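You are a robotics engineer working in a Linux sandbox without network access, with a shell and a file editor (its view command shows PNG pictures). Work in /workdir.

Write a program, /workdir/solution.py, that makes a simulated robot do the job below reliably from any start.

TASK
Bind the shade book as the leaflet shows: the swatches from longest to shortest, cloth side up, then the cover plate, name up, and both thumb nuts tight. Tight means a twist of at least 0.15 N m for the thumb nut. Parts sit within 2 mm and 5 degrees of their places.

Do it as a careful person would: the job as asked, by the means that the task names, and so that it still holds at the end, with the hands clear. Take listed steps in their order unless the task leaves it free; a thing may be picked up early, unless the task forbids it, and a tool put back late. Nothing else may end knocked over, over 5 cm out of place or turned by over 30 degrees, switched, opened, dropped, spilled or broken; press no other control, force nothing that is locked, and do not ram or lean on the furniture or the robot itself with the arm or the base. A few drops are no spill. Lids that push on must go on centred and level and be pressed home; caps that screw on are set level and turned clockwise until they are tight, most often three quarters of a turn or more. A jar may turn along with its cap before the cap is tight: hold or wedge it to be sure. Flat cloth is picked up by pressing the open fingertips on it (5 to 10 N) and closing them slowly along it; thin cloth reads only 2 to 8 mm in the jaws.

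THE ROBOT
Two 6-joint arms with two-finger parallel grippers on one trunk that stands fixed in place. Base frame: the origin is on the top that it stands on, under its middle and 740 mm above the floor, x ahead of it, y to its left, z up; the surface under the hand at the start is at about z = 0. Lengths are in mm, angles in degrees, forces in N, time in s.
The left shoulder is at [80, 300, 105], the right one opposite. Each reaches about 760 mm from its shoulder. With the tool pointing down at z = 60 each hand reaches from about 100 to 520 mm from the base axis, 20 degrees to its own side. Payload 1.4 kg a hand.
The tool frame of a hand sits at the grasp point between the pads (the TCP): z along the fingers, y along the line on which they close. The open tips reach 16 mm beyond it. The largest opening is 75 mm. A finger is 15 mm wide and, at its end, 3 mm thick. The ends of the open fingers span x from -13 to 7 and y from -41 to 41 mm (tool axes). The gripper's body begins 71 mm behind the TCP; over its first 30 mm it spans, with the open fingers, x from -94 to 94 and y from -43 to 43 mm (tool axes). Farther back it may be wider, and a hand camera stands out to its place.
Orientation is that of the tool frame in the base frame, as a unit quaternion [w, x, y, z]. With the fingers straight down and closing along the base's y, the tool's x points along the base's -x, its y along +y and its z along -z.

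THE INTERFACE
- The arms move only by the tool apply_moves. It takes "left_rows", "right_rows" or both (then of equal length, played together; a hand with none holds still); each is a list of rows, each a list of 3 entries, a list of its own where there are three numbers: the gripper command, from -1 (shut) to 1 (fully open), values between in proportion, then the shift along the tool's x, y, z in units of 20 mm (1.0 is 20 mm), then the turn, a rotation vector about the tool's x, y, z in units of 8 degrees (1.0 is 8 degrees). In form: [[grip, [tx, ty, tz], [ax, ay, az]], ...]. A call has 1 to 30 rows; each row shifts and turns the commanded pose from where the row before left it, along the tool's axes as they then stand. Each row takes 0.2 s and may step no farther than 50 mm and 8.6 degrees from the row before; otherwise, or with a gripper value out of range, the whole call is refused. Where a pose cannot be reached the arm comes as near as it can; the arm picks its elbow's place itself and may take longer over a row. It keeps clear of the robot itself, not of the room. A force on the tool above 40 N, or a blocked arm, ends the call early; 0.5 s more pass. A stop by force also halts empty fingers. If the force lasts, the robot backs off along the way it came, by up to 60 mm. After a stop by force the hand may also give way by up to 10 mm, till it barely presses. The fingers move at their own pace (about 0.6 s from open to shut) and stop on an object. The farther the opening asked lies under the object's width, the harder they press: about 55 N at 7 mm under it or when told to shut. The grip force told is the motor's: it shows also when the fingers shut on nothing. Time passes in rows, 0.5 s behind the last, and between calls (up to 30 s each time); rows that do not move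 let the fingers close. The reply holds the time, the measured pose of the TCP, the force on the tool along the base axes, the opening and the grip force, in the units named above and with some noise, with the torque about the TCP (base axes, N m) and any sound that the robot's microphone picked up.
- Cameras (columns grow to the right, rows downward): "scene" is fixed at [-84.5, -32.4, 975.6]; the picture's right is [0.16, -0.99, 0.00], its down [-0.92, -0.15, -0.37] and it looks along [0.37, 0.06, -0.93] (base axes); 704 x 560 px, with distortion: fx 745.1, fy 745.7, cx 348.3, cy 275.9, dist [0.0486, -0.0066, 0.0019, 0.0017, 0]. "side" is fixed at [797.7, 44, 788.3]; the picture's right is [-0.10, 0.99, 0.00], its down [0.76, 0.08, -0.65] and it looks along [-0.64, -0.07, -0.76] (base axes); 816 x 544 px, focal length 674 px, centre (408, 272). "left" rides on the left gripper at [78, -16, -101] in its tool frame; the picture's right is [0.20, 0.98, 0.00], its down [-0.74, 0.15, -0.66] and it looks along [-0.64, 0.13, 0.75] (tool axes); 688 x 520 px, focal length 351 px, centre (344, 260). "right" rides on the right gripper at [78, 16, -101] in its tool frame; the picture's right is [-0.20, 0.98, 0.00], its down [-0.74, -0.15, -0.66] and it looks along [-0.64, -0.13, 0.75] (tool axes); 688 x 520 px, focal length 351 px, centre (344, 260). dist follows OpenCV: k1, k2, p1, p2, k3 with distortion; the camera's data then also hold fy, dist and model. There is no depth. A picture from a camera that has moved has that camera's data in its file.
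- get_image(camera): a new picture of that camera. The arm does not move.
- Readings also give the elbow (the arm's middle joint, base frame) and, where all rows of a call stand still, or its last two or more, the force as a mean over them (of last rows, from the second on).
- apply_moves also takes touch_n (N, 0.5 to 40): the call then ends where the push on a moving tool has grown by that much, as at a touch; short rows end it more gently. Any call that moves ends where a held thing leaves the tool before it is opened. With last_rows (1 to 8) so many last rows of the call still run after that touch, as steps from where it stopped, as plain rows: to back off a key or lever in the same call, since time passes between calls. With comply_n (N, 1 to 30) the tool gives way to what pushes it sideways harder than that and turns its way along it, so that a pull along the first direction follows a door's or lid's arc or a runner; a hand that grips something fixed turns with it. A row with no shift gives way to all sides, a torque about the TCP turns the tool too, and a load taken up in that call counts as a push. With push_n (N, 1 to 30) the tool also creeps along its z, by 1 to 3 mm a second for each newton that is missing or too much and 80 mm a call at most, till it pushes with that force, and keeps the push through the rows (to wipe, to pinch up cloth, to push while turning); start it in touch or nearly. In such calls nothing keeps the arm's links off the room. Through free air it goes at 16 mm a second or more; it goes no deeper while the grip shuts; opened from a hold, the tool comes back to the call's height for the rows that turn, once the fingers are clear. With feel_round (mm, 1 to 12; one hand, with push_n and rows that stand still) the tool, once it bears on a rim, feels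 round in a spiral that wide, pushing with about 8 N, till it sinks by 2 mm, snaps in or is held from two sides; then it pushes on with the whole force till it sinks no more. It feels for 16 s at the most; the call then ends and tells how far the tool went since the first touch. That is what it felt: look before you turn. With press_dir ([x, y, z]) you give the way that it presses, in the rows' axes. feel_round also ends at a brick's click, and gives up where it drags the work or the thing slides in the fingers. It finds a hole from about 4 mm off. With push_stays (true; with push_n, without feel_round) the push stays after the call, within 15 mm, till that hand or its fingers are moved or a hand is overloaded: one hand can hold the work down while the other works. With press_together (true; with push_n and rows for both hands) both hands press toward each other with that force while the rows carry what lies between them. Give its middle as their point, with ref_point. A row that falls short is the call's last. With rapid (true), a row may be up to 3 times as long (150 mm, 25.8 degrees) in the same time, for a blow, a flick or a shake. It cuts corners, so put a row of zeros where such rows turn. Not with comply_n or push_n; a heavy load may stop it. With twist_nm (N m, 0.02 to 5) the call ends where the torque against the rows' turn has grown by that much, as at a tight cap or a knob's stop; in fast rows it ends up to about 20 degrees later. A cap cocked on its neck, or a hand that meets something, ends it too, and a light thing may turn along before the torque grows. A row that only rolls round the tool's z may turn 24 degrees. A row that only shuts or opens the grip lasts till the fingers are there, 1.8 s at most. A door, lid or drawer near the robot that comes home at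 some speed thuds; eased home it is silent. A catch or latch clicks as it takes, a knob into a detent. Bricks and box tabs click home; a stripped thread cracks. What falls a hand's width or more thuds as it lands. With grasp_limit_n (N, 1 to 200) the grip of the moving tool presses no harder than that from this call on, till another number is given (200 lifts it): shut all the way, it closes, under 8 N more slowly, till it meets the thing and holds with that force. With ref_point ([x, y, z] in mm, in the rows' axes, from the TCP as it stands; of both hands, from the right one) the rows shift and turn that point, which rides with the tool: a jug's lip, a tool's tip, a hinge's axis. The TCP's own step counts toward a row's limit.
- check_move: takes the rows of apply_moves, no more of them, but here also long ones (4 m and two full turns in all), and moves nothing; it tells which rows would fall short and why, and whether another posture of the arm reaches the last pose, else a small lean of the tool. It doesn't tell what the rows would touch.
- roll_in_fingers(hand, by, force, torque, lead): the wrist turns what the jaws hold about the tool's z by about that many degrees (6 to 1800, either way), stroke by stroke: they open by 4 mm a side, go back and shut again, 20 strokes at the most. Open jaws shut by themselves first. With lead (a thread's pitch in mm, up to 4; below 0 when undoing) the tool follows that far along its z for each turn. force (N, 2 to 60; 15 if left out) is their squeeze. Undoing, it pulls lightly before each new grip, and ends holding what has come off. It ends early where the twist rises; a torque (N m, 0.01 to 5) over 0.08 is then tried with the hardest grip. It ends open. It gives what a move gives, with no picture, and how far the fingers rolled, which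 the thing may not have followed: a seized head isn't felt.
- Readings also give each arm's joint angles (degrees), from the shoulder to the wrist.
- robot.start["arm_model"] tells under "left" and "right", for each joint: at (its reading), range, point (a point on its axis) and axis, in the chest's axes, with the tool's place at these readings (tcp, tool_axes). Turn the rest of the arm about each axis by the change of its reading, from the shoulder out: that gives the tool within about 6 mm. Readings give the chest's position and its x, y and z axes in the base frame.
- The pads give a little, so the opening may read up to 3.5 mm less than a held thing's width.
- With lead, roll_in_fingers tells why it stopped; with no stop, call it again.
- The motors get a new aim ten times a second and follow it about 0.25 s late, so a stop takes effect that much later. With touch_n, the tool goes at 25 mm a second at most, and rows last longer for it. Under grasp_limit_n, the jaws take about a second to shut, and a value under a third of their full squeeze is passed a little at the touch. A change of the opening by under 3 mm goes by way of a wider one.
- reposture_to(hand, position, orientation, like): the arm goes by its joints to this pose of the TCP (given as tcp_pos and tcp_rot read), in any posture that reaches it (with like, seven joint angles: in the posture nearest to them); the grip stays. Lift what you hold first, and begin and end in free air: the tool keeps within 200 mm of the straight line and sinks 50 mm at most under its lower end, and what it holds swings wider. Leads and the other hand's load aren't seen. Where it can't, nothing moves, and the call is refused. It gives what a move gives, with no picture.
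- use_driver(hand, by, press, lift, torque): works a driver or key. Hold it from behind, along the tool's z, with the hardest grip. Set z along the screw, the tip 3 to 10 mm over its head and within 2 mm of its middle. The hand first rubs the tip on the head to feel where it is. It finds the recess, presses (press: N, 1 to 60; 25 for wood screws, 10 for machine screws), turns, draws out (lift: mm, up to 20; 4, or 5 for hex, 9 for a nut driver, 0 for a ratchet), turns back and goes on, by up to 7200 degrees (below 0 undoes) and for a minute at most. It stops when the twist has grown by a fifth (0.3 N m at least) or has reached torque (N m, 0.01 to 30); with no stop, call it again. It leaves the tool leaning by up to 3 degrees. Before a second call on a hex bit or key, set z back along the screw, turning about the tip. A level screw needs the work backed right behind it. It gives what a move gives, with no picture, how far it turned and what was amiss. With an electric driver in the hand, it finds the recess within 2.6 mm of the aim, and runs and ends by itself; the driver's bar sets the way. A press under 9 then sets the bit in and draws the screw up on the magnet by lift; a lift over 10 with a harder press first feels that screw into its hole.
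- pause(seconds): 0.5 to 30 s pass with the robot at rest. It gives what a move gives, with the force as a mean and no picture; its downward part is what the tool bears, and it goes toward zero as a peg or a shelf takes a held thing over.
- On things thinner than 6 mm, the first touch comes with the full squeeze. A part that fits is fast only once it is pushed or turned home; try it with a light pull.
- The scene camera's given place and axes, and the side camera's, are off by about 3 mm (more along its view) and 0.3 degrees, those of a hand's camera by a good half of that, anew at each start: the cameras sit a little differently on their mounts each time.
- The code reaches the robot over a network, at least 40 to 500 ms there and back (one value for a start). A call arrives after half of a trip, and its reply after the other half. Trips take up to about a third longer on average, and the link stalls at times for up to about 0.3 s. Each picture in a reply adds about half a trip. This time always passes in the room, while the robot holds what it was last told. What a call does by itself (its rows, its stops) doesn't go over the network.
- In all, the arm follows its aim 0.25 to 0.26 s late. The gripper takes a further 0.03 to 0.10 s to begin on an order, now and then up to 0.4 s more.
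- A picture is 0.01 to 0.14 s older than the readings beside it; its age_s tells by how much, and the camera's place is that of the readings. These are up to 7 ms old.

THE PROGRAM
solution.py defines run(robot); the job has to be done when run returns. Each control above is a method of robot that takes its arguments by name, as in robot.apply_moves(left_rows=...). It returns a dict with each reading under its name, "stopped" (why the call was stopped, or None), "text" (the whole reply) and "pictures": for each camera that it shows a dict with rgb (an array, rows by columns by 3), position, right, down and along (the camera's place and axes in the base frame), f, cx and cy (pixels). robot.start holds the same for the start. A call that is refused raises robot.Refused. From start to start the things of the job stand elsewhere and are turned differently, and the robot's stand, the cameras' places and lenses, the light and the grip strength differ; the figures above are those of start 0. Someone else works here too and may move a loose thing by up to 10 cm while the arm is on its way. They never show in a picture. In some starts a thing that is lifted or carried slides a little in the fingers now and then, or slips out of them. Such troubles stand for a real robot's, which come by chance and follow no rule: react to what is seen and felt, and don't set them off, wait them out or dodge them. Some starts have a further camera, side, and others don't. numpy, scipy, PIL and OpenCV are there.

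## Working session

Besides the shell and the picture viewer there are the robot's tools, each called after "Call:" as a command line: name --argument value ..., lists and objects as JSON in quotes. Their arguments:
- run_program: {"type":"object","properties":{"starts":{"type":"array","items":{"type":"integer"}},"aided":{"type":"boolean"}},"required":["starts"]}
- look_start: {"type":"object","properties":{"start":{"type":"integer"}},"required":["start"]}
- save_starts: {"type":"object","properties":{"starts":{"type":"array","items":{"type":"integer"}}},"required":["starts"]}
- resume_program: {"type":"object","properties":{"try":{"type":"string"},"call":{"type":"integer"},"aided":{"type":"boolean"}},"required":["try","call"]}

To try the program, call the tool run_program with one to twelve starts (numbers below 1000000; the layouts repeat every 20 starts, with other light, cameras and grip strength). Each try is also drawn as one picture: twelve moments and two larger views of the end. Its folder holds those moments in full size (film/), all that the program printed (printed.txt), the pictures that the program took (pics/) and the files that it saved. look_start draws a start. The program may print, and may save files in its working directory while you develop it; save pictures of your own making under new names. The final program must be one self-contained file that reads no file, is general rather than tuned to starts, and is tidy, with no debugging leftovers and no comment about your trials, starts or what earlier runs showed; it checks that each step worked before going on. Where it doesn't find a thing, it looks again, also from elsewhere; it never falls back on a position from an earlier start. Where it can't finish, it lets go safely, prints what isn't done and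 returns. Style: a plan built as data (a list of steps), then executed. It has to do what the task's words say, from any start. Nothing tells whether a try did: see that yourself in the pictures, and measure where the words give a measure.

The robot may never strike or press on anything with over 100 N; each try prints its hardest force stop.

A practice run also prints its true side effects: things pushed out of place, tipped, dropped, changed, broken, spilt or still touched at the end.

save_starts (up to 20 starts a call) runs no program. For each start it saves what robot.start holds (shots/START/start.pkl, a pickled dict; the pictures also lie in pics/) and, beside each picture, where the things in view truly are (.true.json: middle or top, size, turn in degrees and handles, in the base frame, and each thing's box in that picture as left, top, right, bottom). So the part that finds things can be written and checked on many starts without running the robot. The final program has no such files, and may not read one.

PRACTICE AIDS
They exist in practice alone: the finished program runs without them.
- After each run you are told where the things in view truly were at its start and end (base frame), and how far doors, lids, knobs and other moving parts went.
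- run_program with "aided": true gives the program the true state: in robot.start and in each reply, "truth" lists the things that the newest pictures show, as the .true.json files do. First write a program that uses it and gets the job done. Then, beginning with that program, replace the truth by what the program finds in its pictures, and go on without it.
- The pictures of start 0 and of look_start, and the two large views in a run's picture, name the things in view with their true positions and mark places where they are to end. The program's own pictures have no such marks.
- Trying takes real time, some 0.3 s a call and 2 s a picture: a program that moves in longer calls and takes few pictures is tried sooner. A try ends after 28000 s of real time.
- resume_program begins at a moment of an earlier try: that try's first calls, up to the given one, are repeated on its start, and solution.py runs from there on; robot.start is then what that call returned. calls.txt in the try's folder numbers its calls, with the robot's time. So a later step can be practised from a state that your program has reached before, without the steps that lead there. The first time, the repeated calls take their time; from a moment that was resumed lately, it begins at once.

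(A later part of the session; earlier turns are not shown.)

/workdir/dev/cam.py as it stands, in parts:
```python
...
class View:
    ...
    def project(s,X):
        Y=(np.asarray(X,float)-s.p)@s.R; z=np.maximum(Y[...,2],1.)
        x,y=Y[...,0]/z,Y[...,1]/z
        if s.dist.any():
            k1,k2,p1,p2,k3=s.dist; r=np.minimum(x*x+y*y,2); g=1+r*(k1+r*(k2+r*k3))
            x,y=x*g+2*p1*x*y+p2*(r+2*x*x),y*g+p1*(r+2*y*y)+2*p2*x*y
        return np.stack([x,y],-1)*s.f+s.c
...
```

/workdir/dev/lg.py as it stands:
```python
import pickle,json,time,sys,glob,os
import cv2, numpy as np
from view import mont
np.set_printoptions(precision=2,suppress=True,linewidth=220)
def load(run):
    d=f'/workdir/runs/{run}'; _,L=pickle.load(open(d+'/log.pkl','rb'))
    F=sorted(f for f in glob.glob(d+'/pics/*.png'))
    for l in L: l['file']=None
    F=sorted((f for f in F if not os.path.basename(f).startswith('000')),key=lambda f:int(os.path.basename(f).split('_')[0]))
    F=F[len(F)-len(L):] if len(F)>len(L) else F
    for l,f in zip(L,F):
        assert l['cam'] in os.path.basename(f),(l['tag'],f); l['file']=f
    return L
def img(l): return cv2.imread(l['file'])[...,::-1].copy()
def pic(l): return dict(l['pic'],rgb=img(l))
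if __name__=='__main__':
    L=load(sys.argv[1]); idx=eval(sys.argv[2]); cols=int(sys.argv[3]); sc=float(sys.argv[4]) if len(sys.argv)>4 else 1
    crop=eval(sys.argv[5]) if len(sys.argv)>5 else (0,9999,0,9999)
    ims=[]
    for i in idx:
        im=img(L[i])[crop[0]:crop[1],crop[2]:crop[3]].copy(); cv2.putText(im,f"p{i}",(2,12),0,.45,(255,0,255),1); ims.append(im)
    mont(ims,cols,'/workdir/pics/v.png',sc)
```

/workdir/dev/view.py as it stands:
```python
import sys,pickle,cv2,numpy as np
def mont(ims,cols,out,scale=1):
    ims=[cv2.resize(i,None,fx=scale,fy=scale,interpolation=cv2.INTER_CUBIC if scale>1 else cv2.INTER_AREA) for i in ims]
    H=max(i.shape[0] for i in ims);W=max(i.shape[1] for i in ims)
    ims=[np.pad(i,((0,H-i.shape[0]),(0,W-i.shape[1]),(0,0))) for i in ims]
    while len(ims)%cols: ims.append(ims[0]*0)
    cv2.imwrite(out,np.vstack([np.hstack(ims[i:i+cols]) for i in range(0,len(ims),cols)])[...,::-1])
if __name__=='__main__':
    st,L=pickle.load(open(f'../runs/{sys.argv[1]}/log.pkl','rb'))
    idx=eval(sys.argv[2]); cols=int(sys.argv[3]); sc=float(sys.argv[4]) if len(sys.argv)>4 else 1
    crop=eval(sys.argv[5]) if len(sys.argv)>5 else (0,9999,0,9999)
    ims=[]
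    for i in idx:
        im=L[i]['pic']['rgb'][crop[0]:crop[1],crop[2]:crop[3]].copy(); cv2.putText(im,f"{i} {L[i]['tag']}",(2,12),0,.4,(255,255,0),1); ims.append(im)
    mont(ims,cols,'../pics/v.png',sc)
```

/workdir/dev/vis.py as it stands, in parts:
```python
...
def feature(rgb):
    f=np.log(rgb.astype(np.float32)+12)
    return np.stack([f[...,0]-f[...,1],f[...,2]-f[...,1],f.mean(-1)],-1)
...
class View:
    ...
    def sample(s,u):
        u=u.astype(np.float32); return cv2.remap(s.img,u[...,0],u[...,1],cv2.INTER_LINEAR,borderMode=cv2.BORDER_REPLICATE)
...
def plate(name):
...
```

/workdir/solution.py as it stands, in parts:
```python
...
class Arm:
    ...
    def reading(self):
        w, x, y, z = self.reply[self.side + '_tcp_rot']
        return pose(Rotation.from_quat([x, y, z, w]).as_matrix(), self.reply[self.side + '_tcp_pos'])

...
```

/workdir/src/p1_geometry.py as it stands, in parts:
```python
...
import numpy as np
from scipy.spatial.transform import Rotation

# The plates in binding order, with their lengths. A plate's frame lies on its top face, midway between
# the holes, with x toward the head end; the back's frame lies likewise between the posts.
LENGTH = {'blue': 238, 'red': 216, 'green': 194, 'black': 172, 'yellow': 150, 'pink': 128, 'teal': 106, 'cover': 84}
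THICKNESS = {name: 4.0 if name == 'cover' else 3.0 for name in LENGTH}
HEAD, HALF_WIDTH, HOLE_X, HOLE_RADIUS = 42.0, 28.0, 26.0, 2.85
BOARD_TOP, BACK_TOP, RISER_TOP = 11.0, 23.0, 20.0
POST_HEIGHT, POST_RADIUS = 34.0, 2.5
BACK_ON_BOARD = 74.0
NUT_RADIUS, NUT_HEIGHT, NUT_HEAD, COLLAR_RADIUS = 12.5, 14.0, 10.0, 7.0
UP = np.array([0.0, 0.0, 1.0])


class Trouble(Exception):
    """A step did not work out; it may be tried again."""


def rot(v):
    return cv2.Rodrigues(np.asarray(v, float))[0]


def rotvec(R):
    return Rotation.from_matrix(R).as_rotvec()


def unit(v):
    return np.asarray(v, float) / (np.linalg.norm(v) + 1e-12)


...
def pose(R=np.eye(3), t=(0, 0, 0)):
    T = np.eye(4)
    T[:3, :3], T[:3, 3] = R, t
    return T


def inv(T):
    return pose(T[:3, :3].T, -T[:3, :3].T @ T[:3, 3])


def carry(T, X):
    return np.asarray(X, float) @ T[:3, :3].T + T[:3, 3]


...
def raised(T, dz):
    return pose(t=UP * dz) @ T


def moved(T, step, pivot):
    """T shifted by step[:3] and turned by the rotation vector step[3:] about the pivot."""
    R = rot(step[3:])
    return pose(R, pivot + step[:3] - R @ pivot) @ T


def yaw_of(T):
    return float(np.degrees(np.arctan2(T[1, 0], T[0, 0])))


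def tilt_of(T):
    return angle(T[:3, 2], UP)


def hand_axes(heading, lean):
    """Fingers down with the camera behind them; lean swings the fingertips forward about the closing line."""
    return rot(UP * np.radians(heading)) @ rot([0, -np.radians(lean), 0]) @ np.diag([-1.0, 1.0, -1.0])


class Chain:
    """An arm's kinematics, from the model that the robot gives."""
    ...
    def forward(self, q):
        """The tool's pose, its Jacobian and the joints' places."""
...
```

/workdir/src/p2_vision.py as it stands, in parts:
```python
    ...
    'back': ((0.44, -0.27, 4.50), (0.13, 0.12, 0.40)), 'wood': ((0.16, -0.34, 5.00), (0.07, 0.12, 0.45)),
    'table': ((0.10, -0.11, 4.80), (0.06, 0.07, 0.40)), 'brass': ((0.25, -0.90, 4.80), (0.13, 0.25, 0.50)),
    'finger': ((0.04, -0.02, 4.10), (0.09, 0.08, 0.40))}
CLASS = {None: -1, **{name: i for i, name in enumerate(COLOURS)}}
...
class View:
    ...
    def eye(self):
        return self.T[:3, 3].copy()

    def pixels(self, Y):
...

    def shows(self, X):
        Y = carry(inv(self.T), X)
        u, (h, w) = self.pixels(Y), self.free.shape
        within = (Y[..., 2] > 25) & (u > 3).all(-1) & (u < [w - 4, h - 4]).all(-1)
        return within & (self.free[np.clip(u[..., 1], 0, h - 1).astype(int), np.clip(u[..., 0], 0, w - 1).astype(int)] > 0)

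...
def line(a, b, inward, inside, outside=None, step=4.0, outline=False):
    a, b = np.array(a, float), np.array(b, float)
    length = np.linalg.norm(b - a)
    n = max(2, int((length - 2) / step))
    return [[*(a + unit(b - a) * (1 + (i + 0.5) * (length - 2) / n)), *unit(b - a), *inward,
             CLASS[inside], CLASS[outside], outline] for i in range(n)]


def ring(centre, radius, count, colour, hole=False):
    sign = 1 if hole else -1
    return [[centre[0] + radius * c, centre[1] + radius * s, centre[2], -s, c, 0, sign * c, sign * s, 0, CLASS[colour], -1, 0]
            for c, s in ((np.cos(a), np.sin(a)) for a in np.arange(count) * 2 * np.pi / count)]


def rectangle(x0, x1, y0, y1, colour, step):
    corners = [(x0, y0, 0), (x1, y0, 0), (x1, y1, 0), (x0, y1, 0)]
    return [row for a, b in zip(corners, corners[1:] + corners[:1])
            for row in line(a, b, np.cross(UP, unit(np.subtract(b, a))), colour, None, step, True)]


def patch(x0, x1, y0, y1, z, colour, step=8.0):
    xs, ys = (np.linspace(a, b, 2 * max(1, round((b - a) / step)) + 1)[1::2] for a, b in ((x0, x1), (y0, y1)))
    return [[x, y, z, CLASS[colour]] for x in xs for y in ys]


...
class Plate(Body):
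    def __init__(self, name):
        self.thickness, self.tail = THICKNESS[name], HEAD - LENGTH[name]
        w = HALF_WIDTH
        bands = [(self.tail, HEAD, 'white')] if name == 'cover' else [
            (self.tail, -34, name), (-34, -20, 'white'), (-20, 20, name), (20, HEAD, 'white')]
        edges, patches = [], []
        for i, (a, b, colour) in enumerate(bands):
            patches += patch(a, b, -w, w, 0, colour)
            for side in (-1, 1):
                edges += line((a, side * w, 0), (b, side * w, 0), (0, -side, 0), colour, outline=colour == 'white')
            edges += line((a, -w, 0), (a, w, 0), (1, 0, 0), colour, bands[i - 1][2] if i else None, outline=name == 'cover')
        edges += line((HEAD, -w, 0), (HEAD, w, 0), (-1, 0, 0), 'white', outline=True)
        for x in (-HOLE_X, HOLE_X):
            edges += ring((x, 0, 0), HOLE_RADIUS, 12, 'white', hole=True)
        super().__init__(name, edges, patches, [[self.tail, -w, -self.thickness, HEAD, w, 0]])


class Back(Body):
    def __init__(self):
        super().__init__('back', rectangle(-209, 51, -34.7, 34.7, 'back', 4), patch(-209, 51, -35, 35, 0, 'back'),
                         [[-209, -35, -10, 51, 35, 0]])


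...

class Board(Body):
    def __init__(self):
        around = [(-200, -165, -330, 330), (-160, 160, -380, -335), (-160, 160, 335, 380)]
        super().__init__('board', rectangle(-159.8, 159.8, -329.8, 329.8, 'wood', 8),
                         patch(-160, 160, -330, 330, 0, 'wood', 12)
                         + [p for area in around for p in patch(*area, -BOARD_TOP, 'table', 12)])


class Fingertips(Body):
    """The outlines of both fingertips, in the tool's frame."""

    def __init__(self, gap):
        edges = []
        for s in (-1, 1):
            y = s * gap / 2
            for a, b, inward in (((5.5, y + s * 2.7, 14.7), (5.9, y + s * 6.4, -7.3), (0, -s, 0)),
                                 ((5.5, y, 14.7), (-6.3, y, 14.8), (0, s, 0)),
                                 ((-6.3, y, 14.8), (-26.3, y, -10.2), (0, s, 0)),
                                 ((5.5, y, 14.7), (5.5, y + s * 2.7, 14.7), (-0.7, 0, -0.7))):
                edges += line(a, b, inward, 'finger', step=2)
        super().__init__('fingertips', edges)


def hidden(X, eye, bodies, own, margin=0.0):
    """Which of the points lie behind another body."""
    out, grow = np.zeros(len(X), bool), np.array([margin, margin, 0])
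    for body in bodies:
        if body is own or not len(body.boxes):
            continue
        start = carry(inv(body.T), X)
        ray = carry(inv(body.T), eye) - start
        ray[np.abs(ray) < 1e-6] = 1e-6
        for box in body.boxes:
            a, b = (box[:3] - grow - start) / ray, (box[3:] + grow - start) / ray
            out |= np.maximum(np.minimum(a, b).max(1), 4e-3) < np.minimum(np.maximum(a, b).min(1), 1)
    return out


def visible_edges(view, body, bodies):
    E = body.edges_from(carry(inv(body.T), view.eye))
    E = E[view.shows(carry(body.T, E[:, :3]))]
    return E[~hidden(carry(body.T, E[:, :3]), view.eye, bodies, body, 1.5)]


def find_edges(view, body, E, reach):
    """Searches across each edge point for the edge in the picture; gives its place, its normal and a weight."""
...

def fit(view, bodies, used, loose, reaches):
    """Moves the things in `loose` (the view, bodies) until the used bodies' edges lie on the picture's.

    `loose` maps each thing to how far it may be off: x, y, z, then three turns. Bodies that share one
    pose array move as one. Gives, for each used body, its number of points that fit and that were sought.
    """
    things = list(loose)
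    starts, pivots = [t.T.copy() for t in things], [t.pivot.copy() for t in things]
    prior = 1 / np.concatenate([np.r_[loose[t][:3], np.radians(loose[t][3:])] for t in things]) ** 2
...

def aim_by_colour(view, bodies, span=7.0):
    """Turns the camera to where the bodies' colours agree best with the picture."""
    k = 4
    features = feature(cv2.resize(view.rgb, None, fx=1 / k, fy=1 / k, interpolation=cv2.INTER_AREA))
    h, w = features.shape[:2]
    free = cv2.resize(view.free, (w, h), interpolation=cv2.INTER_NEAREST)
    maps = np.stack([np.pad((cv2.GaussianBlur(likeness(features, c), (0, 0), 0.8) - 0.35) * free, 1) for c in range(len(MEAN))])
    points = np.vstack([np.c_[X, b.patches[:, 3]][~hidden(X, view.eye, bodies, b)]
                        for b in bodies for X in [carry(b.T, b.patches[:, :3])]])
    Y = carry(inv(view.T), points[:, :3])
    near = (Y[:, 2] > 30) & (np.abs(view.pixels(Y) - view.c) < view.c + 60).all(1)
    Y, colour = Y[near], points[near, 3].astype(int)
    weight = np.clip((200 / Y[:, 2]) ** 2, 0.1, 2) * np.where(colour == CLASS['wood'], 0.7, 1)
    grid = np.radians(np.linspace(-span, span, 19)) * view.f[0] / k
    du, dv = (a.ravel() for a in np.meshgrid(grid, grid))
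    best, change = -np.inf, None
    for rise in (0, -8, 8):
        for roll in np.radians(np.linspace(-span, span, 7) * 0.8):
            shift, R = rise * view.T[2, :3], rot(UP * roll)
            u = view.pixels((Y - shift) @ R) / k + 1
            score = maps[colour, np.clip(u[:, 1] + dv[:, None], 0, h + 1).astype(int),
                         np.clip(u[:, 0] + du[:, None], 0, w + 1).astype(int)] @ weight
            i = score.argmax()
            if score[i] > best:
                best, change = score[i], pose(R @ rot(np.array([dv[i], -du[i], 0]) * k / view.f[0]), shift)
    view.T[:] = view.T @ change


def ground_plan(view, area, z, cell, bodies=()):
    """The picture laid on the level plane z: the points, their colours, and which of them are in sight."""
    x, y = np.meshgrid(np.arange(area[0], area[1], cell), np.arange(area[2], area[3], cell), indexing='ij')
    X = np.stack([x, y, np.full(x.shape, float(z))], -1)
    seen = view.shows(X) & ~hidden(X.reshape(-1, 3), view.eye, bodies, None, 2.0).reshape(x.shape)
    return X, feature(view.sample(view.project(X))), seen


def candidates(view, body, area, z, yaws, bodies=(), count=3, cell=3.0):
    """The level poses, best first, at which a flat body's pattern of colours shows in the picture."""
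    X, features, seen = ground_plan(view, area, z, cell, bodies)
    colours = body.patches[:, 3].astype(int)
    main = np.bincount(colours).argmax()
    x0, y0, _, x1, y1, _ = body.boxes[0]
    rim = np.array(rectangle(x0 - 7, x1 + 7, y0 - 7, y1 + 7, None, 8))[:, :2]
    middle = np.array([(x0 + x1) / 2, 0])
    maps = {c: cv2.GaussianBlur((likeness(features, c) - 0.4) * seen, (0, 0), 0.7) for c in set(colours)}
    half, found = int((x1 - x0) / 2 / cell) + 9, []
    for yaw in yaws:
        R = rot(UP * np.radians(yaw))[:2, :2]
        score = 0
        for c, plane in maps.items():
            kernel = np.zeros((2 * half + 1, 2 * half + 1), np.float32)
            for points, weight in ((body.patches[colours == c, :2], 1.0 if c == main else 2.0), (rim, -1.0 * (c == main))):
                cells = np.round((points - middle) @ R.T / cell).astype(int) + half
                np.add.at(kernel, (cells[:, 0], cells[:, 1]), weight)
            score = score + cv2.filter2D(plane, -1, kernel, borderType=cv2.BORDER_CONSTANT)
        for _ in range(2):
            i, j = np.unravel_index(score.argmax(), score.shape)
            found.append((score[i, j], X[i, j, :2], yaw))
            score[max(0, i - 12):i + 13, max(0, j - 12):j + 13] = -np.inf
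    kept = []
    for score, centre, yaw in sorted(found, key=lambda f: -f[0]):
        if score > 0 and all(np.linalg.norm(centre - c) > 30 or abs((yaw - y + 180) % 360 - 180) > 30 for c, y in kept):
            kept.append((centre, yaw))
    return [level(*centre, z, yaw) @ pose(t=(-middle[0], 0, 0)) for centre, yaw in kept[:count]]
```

```bash
cd /workdir/dev; cat > u6.py <<'EOF'
from lg import *
exec(''.join(open(f'../src/{n}.py').read() for n in('p1_geometry','p2_vision')))
ims=[]
for s in range(20):
    st=pickle.load(open(f'../shots/{s}/start.pkl','rb')); v=View(st['pictures']['scene'])
    T=json.load(open(f'../shots/{s}/pics/000_scene.true.json'))['things']; b=[t for t in T if 'board' in t['name']][0]['centre']
    F=feature(v.rgb); at=lambda X:np.median(feature(v.sample(v.project(np.array(X))[None]))[0],0)
    o=[at([[b[0]+dx,b[1]+dy,11] for dx in(-140,-130,140,150) for dy in(-130,-60,60,120,-240)]),at([[b[0]-185,b[1]+dy,0] for dy in range(-100,150,20)])]
    for t in T:
        if 'nut' in t['name']:
            x0,y0,x1,y1=t['box']; P=F[max(y0-3,0):y1+3,max(x0-3,0):x1+3].reshape(-1,3); n=int((x1-x0)*(y1-y0)*.3); P=P[np.argsort(P[:,1])[:n]]; o.append(np.median(P,0))
            c=((x0+x1)//2,(y0+y1)//2); ims.append(cv2.resize(np.pad(v.rgb.astype(np.uint8),((25,25),(25,25),(0,0)))[c[1]:c[1]+50,c[0]:c[0]+50],(130,130),interpolation=cv2.INTER_CUBIC))
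    print(s,*o)
mont(ims,10,'../pics/v.png')
EOF
python3 u6.py
```

```text
0 [ 0.19 -0.31  4.96] [ 0.12 -0.14  4.85] [ 0.32 -1.06  4.5 ] [ 0.34 -1.07  4.33]
1 [ 0.17 -0.3   4.95] [ 0.12 -0.13  4.84] [ 0.32 -1.07  4.6 ] [ 0.32 -0.96  4.59]
2 [ 0.17 -0.29  5.1 ] [ 0.11 -0.12  4.93] [ 0.3  -1.02  4.42] [ 0.31 -1.04  4.64]
3 [ 0.15 -0.29  4.81] [ 0.08 -0.13  4.79] [ 0.31 -1.01  4.2 ] [ 0.28 -1.02  4.49]
4 [ 0.18 -0.3   4.86] [ 0.13 -0.13  4.77] [ 0.33 -1.04  4.45] [ 0.33 -1.04  4.44]
5 [ 0.12 -0.26  4.93] [ 0.05 -0.1   4.77] [ 0.25 -1.02  4.4 ] [ 0.25 -1.04  4.44]
6 [ 0.14 -0.28  4.98] [ 0.09 -0.12  4.8 ] [ 0.28 -1.02  4.62] [ 0.29 -1.01  4.48]
7 [ 0.15 -0.28  5.01] [ 0.09 -0.11  4.9 ] [ 0.28 -1.02  4.61] [ 0.29 -1.03  4.47]
8 [ 0.17 -0.3   4.94] [ 0.09 -0.13  4.87] [ 0.3  -1.05  4.47] [ 0.3  -1.05  4.38]
9 [ 0.13 -0.29  4.9 ] [ 0.07 -0.11  4.9 ] [ 0.28 -1.03  4.51] [ 0.27 -1.06  4.6 ]
10 [ 0.13 -0.24  4.91] [ 0.06 -0.08  4.83] [ 0.26 -1.02  4.43] [ 0.26 -0.99  4.44]
11 [ 0.17 -0.29  5.  ] [ 0.1  -0.13  4.92] [ 0.31 -1.05  4.45] [ 0.31 -1.06  4.42]
12 [ 0.19 -0.3   4.93] [ 0.12 -0.13  4.86] [ 0.32 -1.06  4.46] [ 0.32 -1.05  4.5 ]
13 [ 0.14 -0.27  5.07] [ 0.08 -0.11  4.96] [ 0.27 -1.01  4.59] [ 0.28 -0.96  4.75]
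14 [ 0.18 -0.3   4.89] [ 0.11 -0.13  4.85] [ 0.32 -1.07  4.59] [ 0.32 -1.07  4.59]
15 [ 0.14 -0.22  4.95] [ 0.08 -0.05  4.84] [ 0.27 -0.92  4.46] [ 0.27 -0.96  4.59]
16 [ 0.13 -0.27  4.92] [ 0.06 -0.1   4.87] [ 0.26 -1.    4.26] [ 0.29 -0.98  4.33]
17 [ 0.17 -0.31  4.9 ] [ 0.11 -0.14  4.86] [ 0.31 -1.04  4.59] [ 0.3  -1.05  4.62]Traceback (most recent call last):
  File "/workdir/dev/u6.py", line 11, in <module>
    x0,y0,x1,y1=t['box']; P=F[max(y0-3,0):y1+3,max(x0-3,0):x1+3].reshape(-1,3); n=int((x1-x0)*(y1-y0)*.3); P=P[np.argsort(P[:,1])[:n]]; o.append(np.median(P,0))
                ~^^^^^^^
KeyError: 'box'
```

View /workdir/pics/v.png

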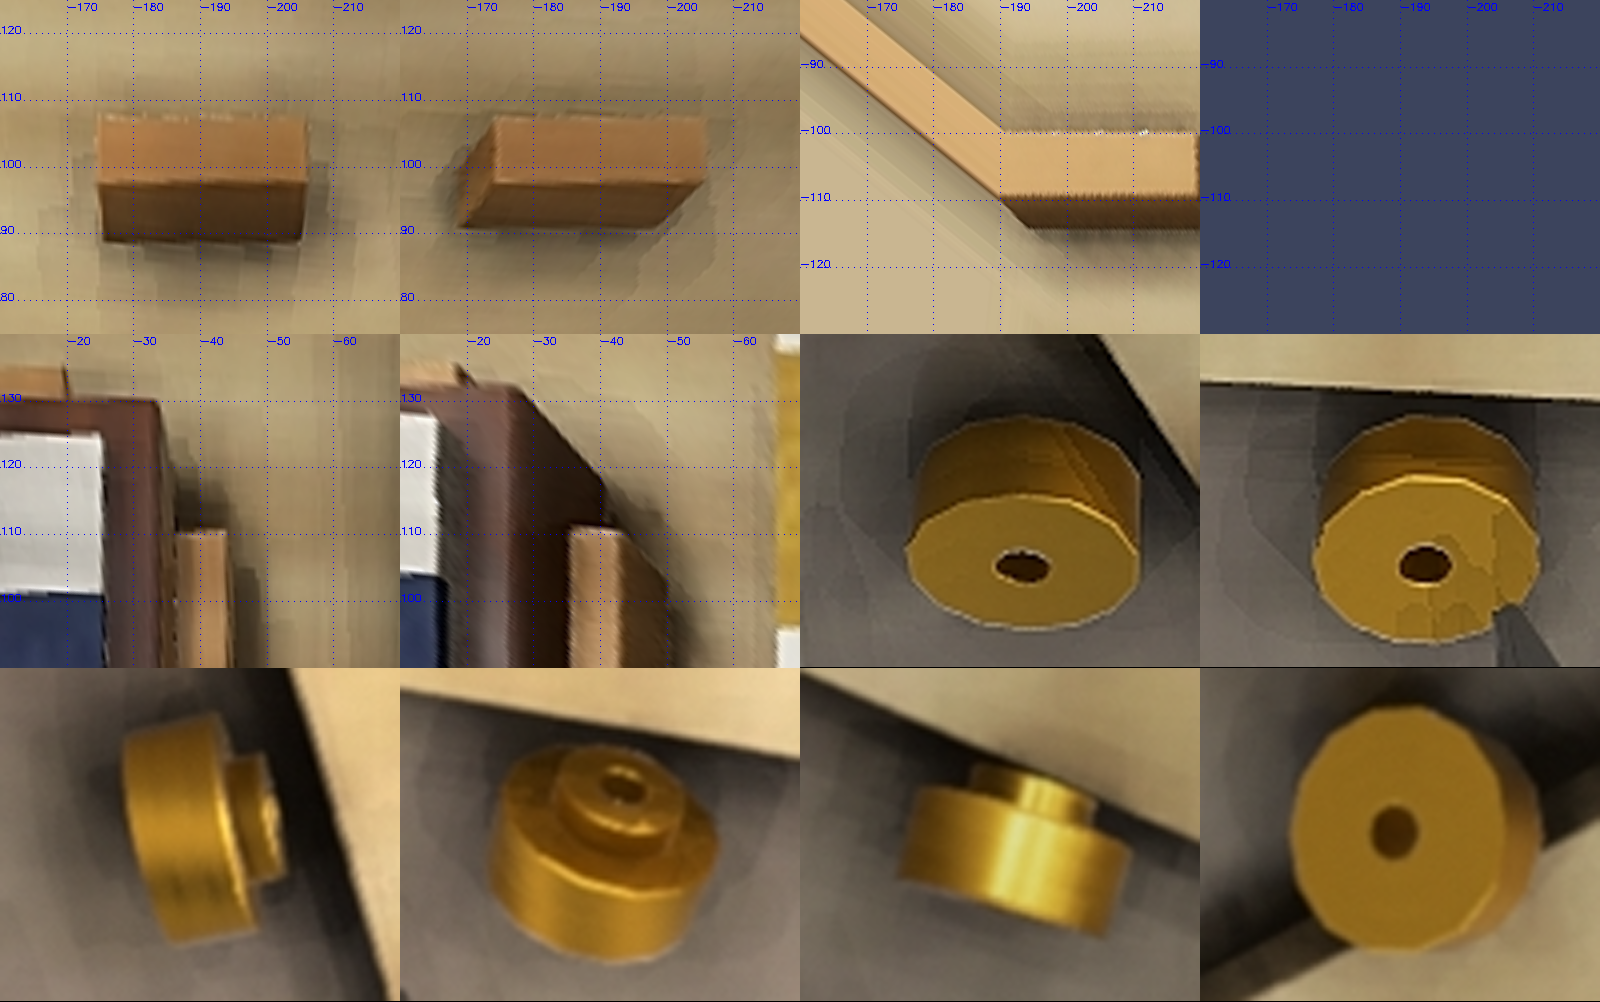

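```bash
cd /workdir/src; mkdir -p old; cp p*.py old/; python3 - <<'EOF'
s=open('p1_geometry.py').read()
a=s.index('# The plates in binding order'); b=s.index('class Trouble')
s=s[:a]+'''# The plates in binding order, with their lengths. A plate's frame lies on its top face, midway between
# the holes, with x toward the head end; the back's frame lies likewise between the posts. A nut's frame
# lies in the middle of its head, with z away from the collar. The board's frame lies in the middle of its top.
LENGTH = {'blue': 238, 'red': 216, 'green': 194, 'black': 172, 'yellow': 150, 'pink': 128, 'teal': 106, 'cover': 84}
THICKNESS = {name: 4.0 if name == 'cover' else 3.0 for name in LENGTH}
HEAD, HALF_WIDTH, HOLE_X, HOLE_RADIUS = 42.0, 28.0, 26.0, 2.85
BOARD_TOP, RISER_HEIGHT, BACK_THICKNESS, POST_HEIGHT = 11.0, 9.0, 12.0, 34.0
NUT_RADIUS, NUT_TOP, NUT_BOTTOM, COLLAR_RADIUS, BORE_RADIUS = 12.35, 5.0, 9.0, 6.9, 2.75
# The board's fittings: a cradle for the back, and a pair of risers for each plate.
CRADLE = 74.0
RISERS = {'blue': (-3, -190), 'red': (8, 280), 'green': (19, 100), 'black': (65, 190), 'yellow': (76, -100),
          'pink': (-84, -100), 'teal': (-93, 190), 'cover': (84, -280)}
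UP = np.array([0.0, 0.0, 1.0])


'''+s[b:]
s=s.replace('''def yaw_of(T):''','''def spread(sigmas, axes=np.eye(3)):
    """The covariance of a small motion, from how far it may go along the axes and turn about them."""
    both = np.kron(np.eye(2), axes)
    return both @ np.diag(np.r_[sigmas[:3], np.radians(sigmas[3:])] ** 2) @ both.T


def to_segment(X, a, b):
    return np.linalg.norm(X - a - np.clip((X - a) @ (b - a) / ((b - a) @ (b - a)), 0, 1)[..., None] * (b - a), axis=-1)


def yaw_of(T):''')
open('p1_geometry.py','w').write(s)

s=open('p2_vision.py').read()
s=s.replace("""    'table': ((0.10, -0.11, 4.80), (0.06, 0.07, 0.40)), 'brass': ((0.25, -0.90, 4.80), (0.13, 0.25, 0.50)),
""","""    'table': ((0.10, -0.11, 4.80), (0.06, 0.07, 0.40)), 'brass': ((0.30, -1.00, 4.55), (0.16, 0.22, 0.70)),
    'riser': ((0.31, -0.45, 4.90), (0.09, 0.13, 0.35)), 'bore': ((0.50, -0.80, 3.50), (0.25, 0.45, 0.45)),
""")
s=s.replace('''    def shows(self, X):''','''    def ray(self, u):
        K = np.array([[self.f[0], 0, self.c[0]], [0, self.f[1], self.c[1]], [0, 0, 1]])
        return self.T[:3, :3] @ unit([*cv2.undistortPoints(np.array([[u]], float), K, self.dist)[0, 0], 1])

    def shows(self, X):''')
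s=s.replace('''def ring(centre, radius, count, colour, hole=False):
    sign = 1 if hole else -1
    return [[centre[0] + radius * c, centre[1] + radius * s, centre[2], -s, c, 0, sign * c, sign * s, 0, CLASS[colour], -1, 0]
            for c, s in ((np.cos(a), np.sin(a)) for a in np.arange(count) * 2 * np.pi / count)]


def rectangle(x0, x1, y0, y1, colour, step):
    corners = [(x0, y0, 0), (x1, y0, 0), (x1, y1, 0), (x0, y1, 0)]
    return [row for a, b in zip(corners, corners[1:] + corners[:1])
            for row in line(a, b, np.cross(UP, unit(np.subtract(b, a))), colour, None, step, True)]
''','''def hole(x, z, radius, around, within=None):
    return [[x + radius * c, radius * s, z, -s, c, 0, c, s, 0, CLASS[around], CLASS[within], 0]
            for c, s in ((np.cos(a), np.sin(a)) for a in np.arange(12) * np.pi / 6)]


def rectangle(x0, x1, y0, y1, z, colour, step, outline=False):
    corners = [(x0, y0, z), (x1, y0, z), (x1, y1, z), (x0, y1, z)]
    return [row for a, b in zip(corners, corners[1:] + corners[:1])
            for row in line(a, b, np.cross(UP, unit(np.subtract(b, a))), colour, None, step, outline)]
''')
s=s.replace("edges += ring((x, 0, 0), HOLE_RADIUS, 12, 'white', hole=True)","edges += hole(x, 0, HOLE_RADIUS, 'white')")
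s=s.replace('''        super().__init__('back', rectangle(-209, 51, -34.7, 34.7, 'back', 4), patch(-209, 51, -35, 35, 0, 'back'),
                         [[-209, -35, -10, 51, 35, 0]])''','''        super().__init__('back', [], patch(-209, 51, -35, 35, 0, 'back'), [[-209, -35, -BACK_THICKNESS, 51, 35, 0]])''')
a=s.index('class Board(Body)'); b=s.index('class Fingertips')
s=s[:a]+'''class Board(Body):
    def __init__(self):
        edges = rectangle(-159.8, 159.8, -329.8, 329.8, 0, 'wood', 6)
        boxes = [[-160, -330, -BOARD_TOP, 160, 330, 0], [-120, -44, 0, 110, 44, 7], [-144, -20, 0, 134, 20, 7]]
        for name, (x, y) in RISERS.items():
            for middle in (x - LENGTH[name] / 2 + 18, x + LENGTH[name] / 2 - 13.5):
                edges += rectangle(middle - 5, middle + 5, y - 16, y + 16, RISER_HEIGHT, 'riser', 2.6)
                boxes.append([middle - 5, y - 16, 0, middle + 5, y + 16, RISER_HEIGHT])
        around = [(-200, -165, -330, 330), (-160, 160, -380, -335), (-160, 160, 335, 380)]
        super().__init__('board', edges, patch(-160, 160, -330, 330, 0, 'wood', 12)
                         + [p for area in around for p in patch(*area, -BOARD_TOP, 'table', 12)], boxes)

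    def cradle(self):
        return self.T @ pose(t=(CRADLE, 0, BACK_THICKNESS))

    def risers(self, plate):
        x, y = RISERS[plate.name]
        return self.T @ pose(t=(x + LENGTH[plate.name] / 2 - HEAD, y, RISER_HEIGHT + plate.thickness))


class Nut(Body):
    PARTS = ((NUT_RADIUS, -NUT_TOP, NUT_TOP), (COLLAR_RADIUS, -NUT_BOTTOM, -NUT_TOP))

    def __init__(self):
        super().__init__('nut', [], [], [[-11.5, -11.5, -NUT_TOP, 11.5, 11.5, NUT_TOP]])

    @staticmethod
    def rest(tilt):
        """How high the middle of the head lies over the floor at this tilt."""
        c, s = np.cos(np.radians(tilt)), abs(np.sin(np.radians(tilt)))
        return max(r * s - z * c for r, *ends in Nut.PARTS for z in ends)

    def edges_from(self, eye):
        """The outline as seen from the eye, and the bore."""
        rows = []
        for (r, z0, z1), (other, low, high) in zip(self.PARTS, self.PARTS[::-1]):
            a = np.linspace(0, 2 * np.pi, int(3 * r), endpoint=False)
            out = np.stack([np.cos(a), np.sin(a), 0 * a], 1)
            points = [np.c_[r * out + z * UP, np.cross(UP, out)][(out @ eye > r) != (sign * (eye[2] - z) > 0)]
                      for z, sign in ((z0, -1), (z1, 1))]
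            if np.hypot(*eye[:2]) > 3 * r:
                for a in np.arctan2(eye[1], eye[0]) + np.array([-1, 1]) * np.arccos(r / np.hypot(*eye[:2])):
                    points.append([[r * np.cos(a), r * np.sin(a), z, 0, 0, 1] for z in np.arange(z0 + 1, z1, 2)])
            E = np.vstack(points)
            sight = E[:, None, :3] + np.linspace(-25, 25, 41)[:, None] * unit(eye)
            E = E[~((np.hypot(sight[..., 0], sight[..., 1]) < other + 0.5)
                    & (np.abs(sight[..., 2] - (low + high) / 2) < (high - low) / 2 + 0.3)).any(1)]
            rows.append(np.c_[E, (UP * (z0 + z1) / 2 - E[:, :3]) / r, np.tile([CLASS['brass'], -1, 0], (len(E), 1))])
        if abs(unit(eye)[2]) > 0.4:
            rows.append(hole(0, NUT_TOP if eye[2] > 0 else -NUT_BOTTOM, BORE_RADIUS, 'brass', 'bore'))
        return np.vstack(rows)


'''+s[b:]
a=s.index('def hidden('); b=s.index('def visible_edges')
s=s[:a]+'''def hidden(X, eye, bodies, own=None, margin=0.0):
    """Which of the points lie behind another body."""
    out, grow = np.zeros(len(X), bool), np.array([margin, margin, 0])
    for body in bodies:
        if body is not own and len(body.boxes):
            start = carry(inv(body.T), X)[:, None]
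            ray = carry(inv(body.T), eye) - start
            ray[np.abs(ray) < 1e-6] = 1e-6
            a, b = (body.boxes[:, :3] - grow - start) / ray, (body.boxes[:, 3:] + grow - start) / ray
            out |= (np.maximum(np.minimum(a, b).max(2), 4e-3) < np.minimum(np.maximum(a, b).min(2), 1)).any(1)
    return out


def room(X, bodies):
    """Each point's distance from the nearest of the bodies; below zero inside one."""
    out = np.full(len(X), np.inf)
    for body in bodies:
        if len(body.boxes):
            Y = carry(inv(body.T), X)[:, None]
            over = np.maximum(body.boxes[:, :3] - Y, Y - body.boxes[:, 3:])
            out = np.minimum(out, (np.linalg.norm(np.maximum(over, 0), axis=2) + np.minimum(over.max(2), 0)).min(1))
    return out


def floor_under(point, bodies):
    """The height of the highest surface at a point of the table."""
    z = np.arange(60.0, 0, -0.5)
    inside = room(np.c_[np.tile(point[:2], (len(z), 1)), z], bodies) < 0.01
    return z[inside.argmax()] if inside.any() else 0.0


'''+s[b:]
a=s.index('def fit('); b=s.index('def aim_by_colour')
s=s[:a]+'''class Fit:
    """Moves what is loose until the edges of the used bodies lie on the picture's.

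    `loose` maps the view, a body or a tuple of bodies that move as one to the covariance of its motion;
    `bodies` are those that may be in the way; each round searches as many pixels as `reaches` says.
    """

    def __init__(self, view, bodies, used, loose, reaches):
        groups = [key if isinstance(key, tuple) else (key,) for key in loose]
        starts, pivots = [[thing.T.copy() for thing in group] for group in groups], [group[0].pivot for group in groups]
        prior = block_diag(*(np.linalg.inv(covariance) for covariance in loose.values()))
        self.step, self.information, found = np.zeros(len(prior)), prior, []

        def misfit(X, U, N):
            return ((view.project(X) - U) * N).sum(1)

        for reach in reaches:
            found = [(b, E, *find_edges(view, b, E, reach)) for b in used for E in [visible_edges(view, b, bodies)] if len(E)]
            if not found:
                break
            rows, residuals = [], []
            for body, E, U, N, W in found:
                X = carry(body.T, E[:, :3])
                r = misfit(X, U, N)
                g = np.stack([(misfit(X + 0.05 * e, U, N) - r) / 0.05 for e in np.eye(3)], 1)
                rows.append(np.hstack([np.c_[g, np.cross(X - pivot, g)] * (-1 if view in group else body in group)
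                                       for group, pivot in zip(groups, pivots)]))
                residuals.append(r)
            J, r, W = np.vstack(rows), np.concatenate(residuals), np.concatenate([f[4] for f in found])
            step = np.zeros(len(prior))
            for scale in np.geomspace(reach / 2, max(0.5, reach / 8), 8):
                w = W / (1 + ((r + J @ step) / scale) ** 2) ** 2 / max(1, 1.5 * scale) ** 2
                self.information = J.T @ (J * w[:, None]) + prior
                step = -np.linalg.solve(self.information, J.T @ (w * r) + prior @ self.step)
            self.step = self.step + step
            for i, group in enumerate(groups):
                for thing, start in zip(group, starts[i]):
                    thing.T = moved(start, self.step[6 * i:6 * i + 6], pivots[i])
        self.sought = {body: len(E) for body, E, *_ in found}
        self.matched = {body: float((np.exp(-(misfit(carry(body.T, E[:, :3]), U, N) / 1.1) ** 4) * np.minimum(3 * W, 1)).sum())
                        for body, E, U, N, W in found}

    def total(self):
        return sum(self.matched.values())

    def share(self, body=None):
        """The part of the edge points in sight that lie on an edge of the picture."""
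        if body is None:
            return self.total() / max(sum(self.sought.values()), 12)
        return self.matched.get(body, 0) / max(self.sought.get(body, 0), 12)


'''+s[b:]
s=s.replace("view.T[:] = view.T @ change","view.T = view.T @ change")
s=s.replace("rectangle(x0 - 7, x1 + 7, y0 - 7, y1 + 7, None, 8)","rectangle(x0 - 7, x1 + 7, y0 - 7, y1 + 7, 0, None, 8)")
s=s.replace("hidden(X.reshape(-1, 3), view.eye, bodies, None, 2.0)","hidden(X.reshape(-1, 3), view.eye, bodies, margin=2.0)")
s+='''

def brass_blobs(view):
    """For each patch of brass colour: the ray through its middle, and its area in square pixels."""
    f = feature(cv2.GaussianBlur(view.rgb, (0, 0), 0.7))
    mask = ((f[..., 1] < -0.72) & (f[..., 0] > 0) & (f[..., 0] < 0.65) & (view.free > 0)).astype(np.uint8)
    _, _, stats, middles = cv2.connectedComponentsWithStats(cv2.morphologyEx(mask, cv2.MORPH_OPEN, np.ones((3, 3), np.uint8)))
    return [(view.ray(u), area) for u, area in zip(middles[1:], stats[1:, 4]) if area > 25]


def on_ray(eye, ray, z):
    return eye + ray * (z - eye[2]) / min(ray[2], -0.05)


def fit_nut(view, nut, ray, bodies):
    """Finds how the nut on this ray lies, among all the ways that it can; gives the share of its edges that fit."""
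    floors = {floor_under(on_ray(view.eye, ray, z), bodies) for z in range(6, 66, 3)}
    postures = [(0, 0), (180, 0)] + [(tilt, turn) for tilt in (25, 50, 72, 90, 125) for turn in range(0, 360, 30)]
    trials = []
    for tilt, turn in postures:
        for floor in floors:
            middle = on_ray(view.eye, ray, floor + Nut.rest(tilt))
            if min(abs(floor_under(middle + d, bodies) - floor) for d in ([3, 3, 0], [-3, -3, 0])) < 1:
                nut.T = pose(rot(UP * np.radians(turn)) @ rot([0, np.radians(tilt), 0]), middle)
                turning = 0.5 if tilt in (0, 180) else 12
                for reaches in ((7, 4, 2), (2, 2)):
                    nut.T[2, 3] = floor + Nut.rest(tilt_of(nut.T))
                    share = Fit(view, bodies, [nut], {nut: spread((4, 4, 0.7, turning, turning, 12))}, reaches).share()
                    if share < 0.4:
                        break
                trials.append((share + 0.05 * (tilt == 0), nut.T))
        if tilt == 0 and trials and max(t[0] for t in trials) > 0.93:
            break
    share, nut.T = max(trials, key=lambda t: t[0], default=(0.0, nut.T))
    return share
'''
open('p2_vision.py','w').write(s)
s=open('p1_geometry.py').read()
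s=s.replace("from scipy.spatial","from scipy.linalg import block_diag\nfrom scipy.spatial")
open('p1_geometry.py','w').write(s)
EOF
cat > p3_arm.py <<'EOF'


# ---------------------------------------------------------------- moving

FRICTION = np.radians([0.45, 1.4, 0.9, 0.95, 0.9, 0.75])  # how far each joint trails its command
OPEN = 75.0
SHOULDER = np.eye(6)[1]


class Drift:
    """What an arm's readings miss, learnt from pictures by a Kalman filter.

    The state: the joints' offsets, the sag of shoulder and elbow, the place of the world's frame,
    and last a rest that fades as the arm moves on.
    """
    REST = spread((0.9, 0.9, 0.9, 0.2, 0.2, 0.2))
    PRIOR = block_diag(np.diag(np.radians([0.7, 1.2, 1.2, 2, 1.5, 1.5, 0.06, 0.08]) ** 2), spread((7, 7, 2, 0.3, 0.3, 0.3)), REST)

    def __init__(self, chain):
        self.chain, self.state, self.covariance, self.seen_at = chain, np.zeros(20), self.PRIOR.copy(), np.zeros(6)
        self.state[6:8] = np.radians(0.12)

    def kept(self, q):
        return 0.9 * np.exp(-np.abs(q - self.seen_at).max() / np.radians(8))

    def design(self, q, kept=1.0):
        T, J, points = self.chain.forward(q)
        elbow, wrist = (points[2:4, :2] - points[1, :2]) @ unit(points[3, :2] - self.chain.foot) / 100
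        world = np.eye(6)
        world[:3, 3:] = np.cross(np.eye(3), T[:3, 3] - [300, 0, 0]).T
        return np.c_[J, J[:, 1] * (1.25 * elbow + 1.9 * wrist - 7), J[:, 2] * (1.9 * (wrist - elbow) - 4.5), world, kept * np.eye(6)]

    def error(self, q):
        return self.design(q, self.kept(q)) @ self.state

    def arrive(self, q):
        """Moves the filter to these joint angles; gives the covariance of the tool's pose there."""
        fade = np.r_[np.ones(14), np.full(6, self.kept(q))]
        self.state, self.covariance, self.seen_at = self.state * fade, self.covariance * np.outer(fade, fade), q
        self.covariance[14:, 14:] += (1 - fade[-1] ** 2) * self.REST
        return self.design(q) @ self.covariance @ self.design(q).T

    def learn(self, step, covariance):
        H = self.design(self.seen_at)
        before = H @ self.covariance @ H.T
        gain = self.covariance @ H.T @ np.linalg.inv(before)
        self.state = self.state + gain @ step
        self.covariance = self.covariance - gain @ (before - covariance) @ gain.T


class Arm:
    """One arm, commanded joint by joint. Poses are true ones: the readings with their drift put right."""

    def __init__(self, robot, side, start):
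        self.robot, self.side, self.sign = robot, side, 1 if side == 'left' else -1
        self.chain = Chain(start['arm_model'][side], np.array(start['chest position']))
        self.drift = Drift(self.chain)
        self.read(start)
        self.command, self.opening = self.joints, self.gap
        self.nominal_camera = inv(self.reading) @ View(start['pictures'][side]).T
        self.camera, self.calibrated = self.nominal_camera, False
        self.kick = np.radians([0.8, 2.0, 1.3, 1.0, 1.0, 0.9])
        self.load, self.hold = None, np.eye(4)
        self.parked = self.located = False

    def read(self, reply):
        w, x, y, z = reply[self.side + '_tcp_rot']
        self.reading = pose(Rotation.from_quat([x, y, z, w]).as_matrix(), reply[self.side + '_tcp_pos'])
        self.joints = np.radians(reply[self.side + '_joint angles'])[Chain.JOINTS]
        self.gap = float(reply[self.side + '_finger_gap'])
        self.torque = np.array(reply[self.side + '_ft_torque'])

    def tool(self):
        return moved(self.reading, self.drift.error(self.joints), self.reading[:3, 3])

    def held(self):
        return self.tool() @ self.hold

    def solve(self, T, near=None):
        q = self.chain.solve(raised(T, -3), near) if near is None else near
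        for _ in range(2):
            if q is not None:
                q = self.chain.solve(moved(T, -self.drift.error(q), T[:3, 3]), q)
        return q

    def joints_for(self, T, near=None):
        q = self.solve(T, near)
        if q is None:
            raise Trouble(f'the {self.side} hand cannot reach {np.round(T[:3, 3])}')
        return q

    def self_room(self, q):
        """How far the hand and its camera are from meeting the arm's own upper arm and foot."""
        T, _, points = self.chain.forward(q)
        camera, flanks = carry(T, [78, -16 * self.sign, -101]), carry(T, [[-30, -43, -80], [-30, 43, -80]])
        return min(to_segment(camera, points[1], points[2]) - 68, to_segment(flanks, points[1], points[2]).min() - 80,
                   to_segment(camera, points[0] * [1, 1, 0], points[0]) - 100)

    def rows(self, path, split=True):
        rows, now = [], self.chain.forward(self.command)[0]
        grip = float(np.clip(self.opening / OPEN * 2 - 1, -1, 1))
        for q in path:
            goal = self.chain.forward(q)[0]
            shift, turn = goal[:3, 3] - now[:3, 3], rotvec(now[:3, :3].T @ goal[:3, :3])
            n = int(max(np.linalg.norm(shift) / 45, np.degrees(np.linalg.norm(turn)) / 8.3) * split) + 1
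            for i in range(n):
                axes = now[:3, :3] @ rot(turn * i / n)
                rows.append([grip, (axes.T @ shift / n / 20).tolist(), (np.degrees(turn) / n / 8).tolist()])
            now = goal
        return rows

    def reaches(self, path):
        """Asks the robot whether it can follow the path."""
        picks = np.unique(np.linspace(0, len(path) - 1, 30).round().astype(int))
        return 'short' not in self.robot.check_move(**{self.side + '_rows': self.rows([path[i] for i in picks], False)})['text']

    def play(self, path, **options):
        """Commands the joint vectors one after the other, a row each unless the step is too long."""
        rows, self.parked = self.rows(path), False
        for i in range(0, len(rows), 30):
            reply = self.robot.apply_moves(**{self.side + '_rows': rows[i:i + 30]}, **options)
            self.read(reply)
            if reply['stopped']:
                self.command = self.joints
                raise Trouble(f'the {self.side} arm was stopped: {reply["stopped"]}')
        self.command = path[-1].copy()

    def set_opening(self, opening, **options):
        self.opening = opening
        self.play([self.command], **options)

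    def straight(self, T, step, start=None):
        """The joint vectors along the straight line to T."""
        q = self.joints if start is None else start
        A, B = self.chain.forward(q)[0], self.chain.forward(self.joints_for(T, q))[0]
        shift, turn = B[:3, 3] - A[:3, 3], rotvec(B[:3, :3] @ A[:3, :3].T)
        n, path = int(max(np.linalg.norm(shift) / step, np.degrees(np.linalg.norm(turn)) / 6)) + 1, []
        for k in np.arange(1, n + 1) / n:
            q = self.chain.solve(moved(A, np.r_[shift, turn] * k, A[:3, 3]), q)
            if q is None:
                raise Trouble(f'the {self.side} hand has no straight way to {np.round(T[:3, 3])}')
            path.append(q)
        return path

    def glide(self, T, step=8.0):
        """Moves in a straight line, each joint's command leading by its friction."""
        path = self.straight(T, step)
        lead = FRICTION * np.clip((path[-1] - self.joints) / np.radians(0.6), -1, 1)
        self.play([q + lead for q in path] + [path[-1] + lead])

    def settle(self, T, way=None):
        """Moves to T and shakes the joints, ever less, into the middle of their friction bands."""
        way = way or self.straight(T, 20)
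        q = way[-1]
        shake = [q + FRICTION * a for a in (-2.0, 1.8, -1.6, 1.4, -1.2, 1.0, -0.8, 0.6)]
        self.play(way + [np.clip(s, *(self.chain.limits + np.radians([-2, 2])).T) for s in shake] + [q])
        error = self.joints - self.command
        self.command += error * (0.7 if np.abs(error).max() < np.radians(1) else 1.0)

    def way_to(self, T, height):
        """Up to the height, across by the joints without sinking, and down to T."""
        here = self.tool()
        way = self.straight(raised(here, max(0.0, height - here[2, 3])), 20)
        a, b = way[-1], self.joints_for(raised(T, max(0.0, height - T[2, 3])))
        A, B = (self.chain.forward(q)[0] for q in (a, b))
        n = int(max(np.linalg.norm(B[:3, 3] - A[:3, 3]) / 35, np.degrees(np.abs(b - a).max()) / 7)) + 2
        for k in (1 - np.cos(np.arange(1, n + 1) * np.pi / n)) / 2:
            q = a + (b - a) * k
            between = self.chain.forward(q)[0]
            between[2, 3] = A[2, 3] + (B[2, 3] - A[2, 3]) * k
            outward = unit([*(between[:2, 3] - self.chain.foot), 0])
            for out in range(0, 130, 10):
                better = self.chain.solve(pose(t=outward * out) @ between, q)
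                if better is None:
                    break
                q = better
                if self.self_room(q) > min(15, self.self_room(a) + 100 * k, self.self_room(b) + 100 * (1 - k)) - 1:
                    break
            way.append(q)
        return way + self.straight(T, 20, b)

    def travel(self, T, height):
        self.settle(T, self.way_to(T, height))

    def park(self, bearing=30.0, radius=300.0):
        spot = self.chain.foot + radius * np.array([np.cos(np.radians(bearing)), self.sign * np.sin(np.radians(bearing))])
        self.play(self.way_to(pose(hand_axes(self.sign * bearing, 10), (*spot, 140)), 105))
        self.parked = True

    def nudge(self, change):
        """Steps joints by a fraction of a degree with one short pulse, whose strength adapts."""
        before, active = self.joints, np.abs(change) > np.radians(0.06)
        way = np.sign(change) * active
        self.play([before, before + way * (self.kick + 1.2 * np.abs(change)), before + change * active])
        gone = (self.joints - before) * way
        self.kick += active * np.clip(0.6 * (np.abs(change) - gone), -np.radians(0.25), np.radians(0.15))
        self.kick += active * (gone < np.radians(0.05)) * np.radians(0.1)
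        self.kick = np.clip(self.kick, 0.8 * FRICTION, 3.5 * FRICTION)

    def lower(self, depth):
        """Sinks by the shoulder alone, so that the other joints stay stuck where they are."""
        q = self.joints
        change = -depth / self.chain.forward(q)[1][2, 1]
        n = int(abs(depth) / 3) + 1
        self.play([q + SHOULDER * (np.sign(change) * FRICTION[1] + change * k / n) for k in range(1, n + 1)])

    def lowered(self, depth):
        """The rigid motion that `lower` makes."""
        _, J, _ = self.chain.forward(self.joints)
        return moved(np.eye(4), J[:, 1] * -depth / J[2, 1], self.tool()[:3, 3])

    def scrub(self, width):
        """Circles the wrist while the shoulder keeps pressing, so that a hole slips over the post that it rests on."""
        middle = self.command
        turns = np.arange(16) * np.pi / 4
        reach = FRICTION[3:] + np.array([width, width, 0.6 * width]) / 165
        self.play([middle + np.r_[0, 0, 0, reach * [np.cos(a), np.sin(a), np.cos(1.5 * a)]] for a in turns] + [middle])
EOF
```

```text
(no output)
```

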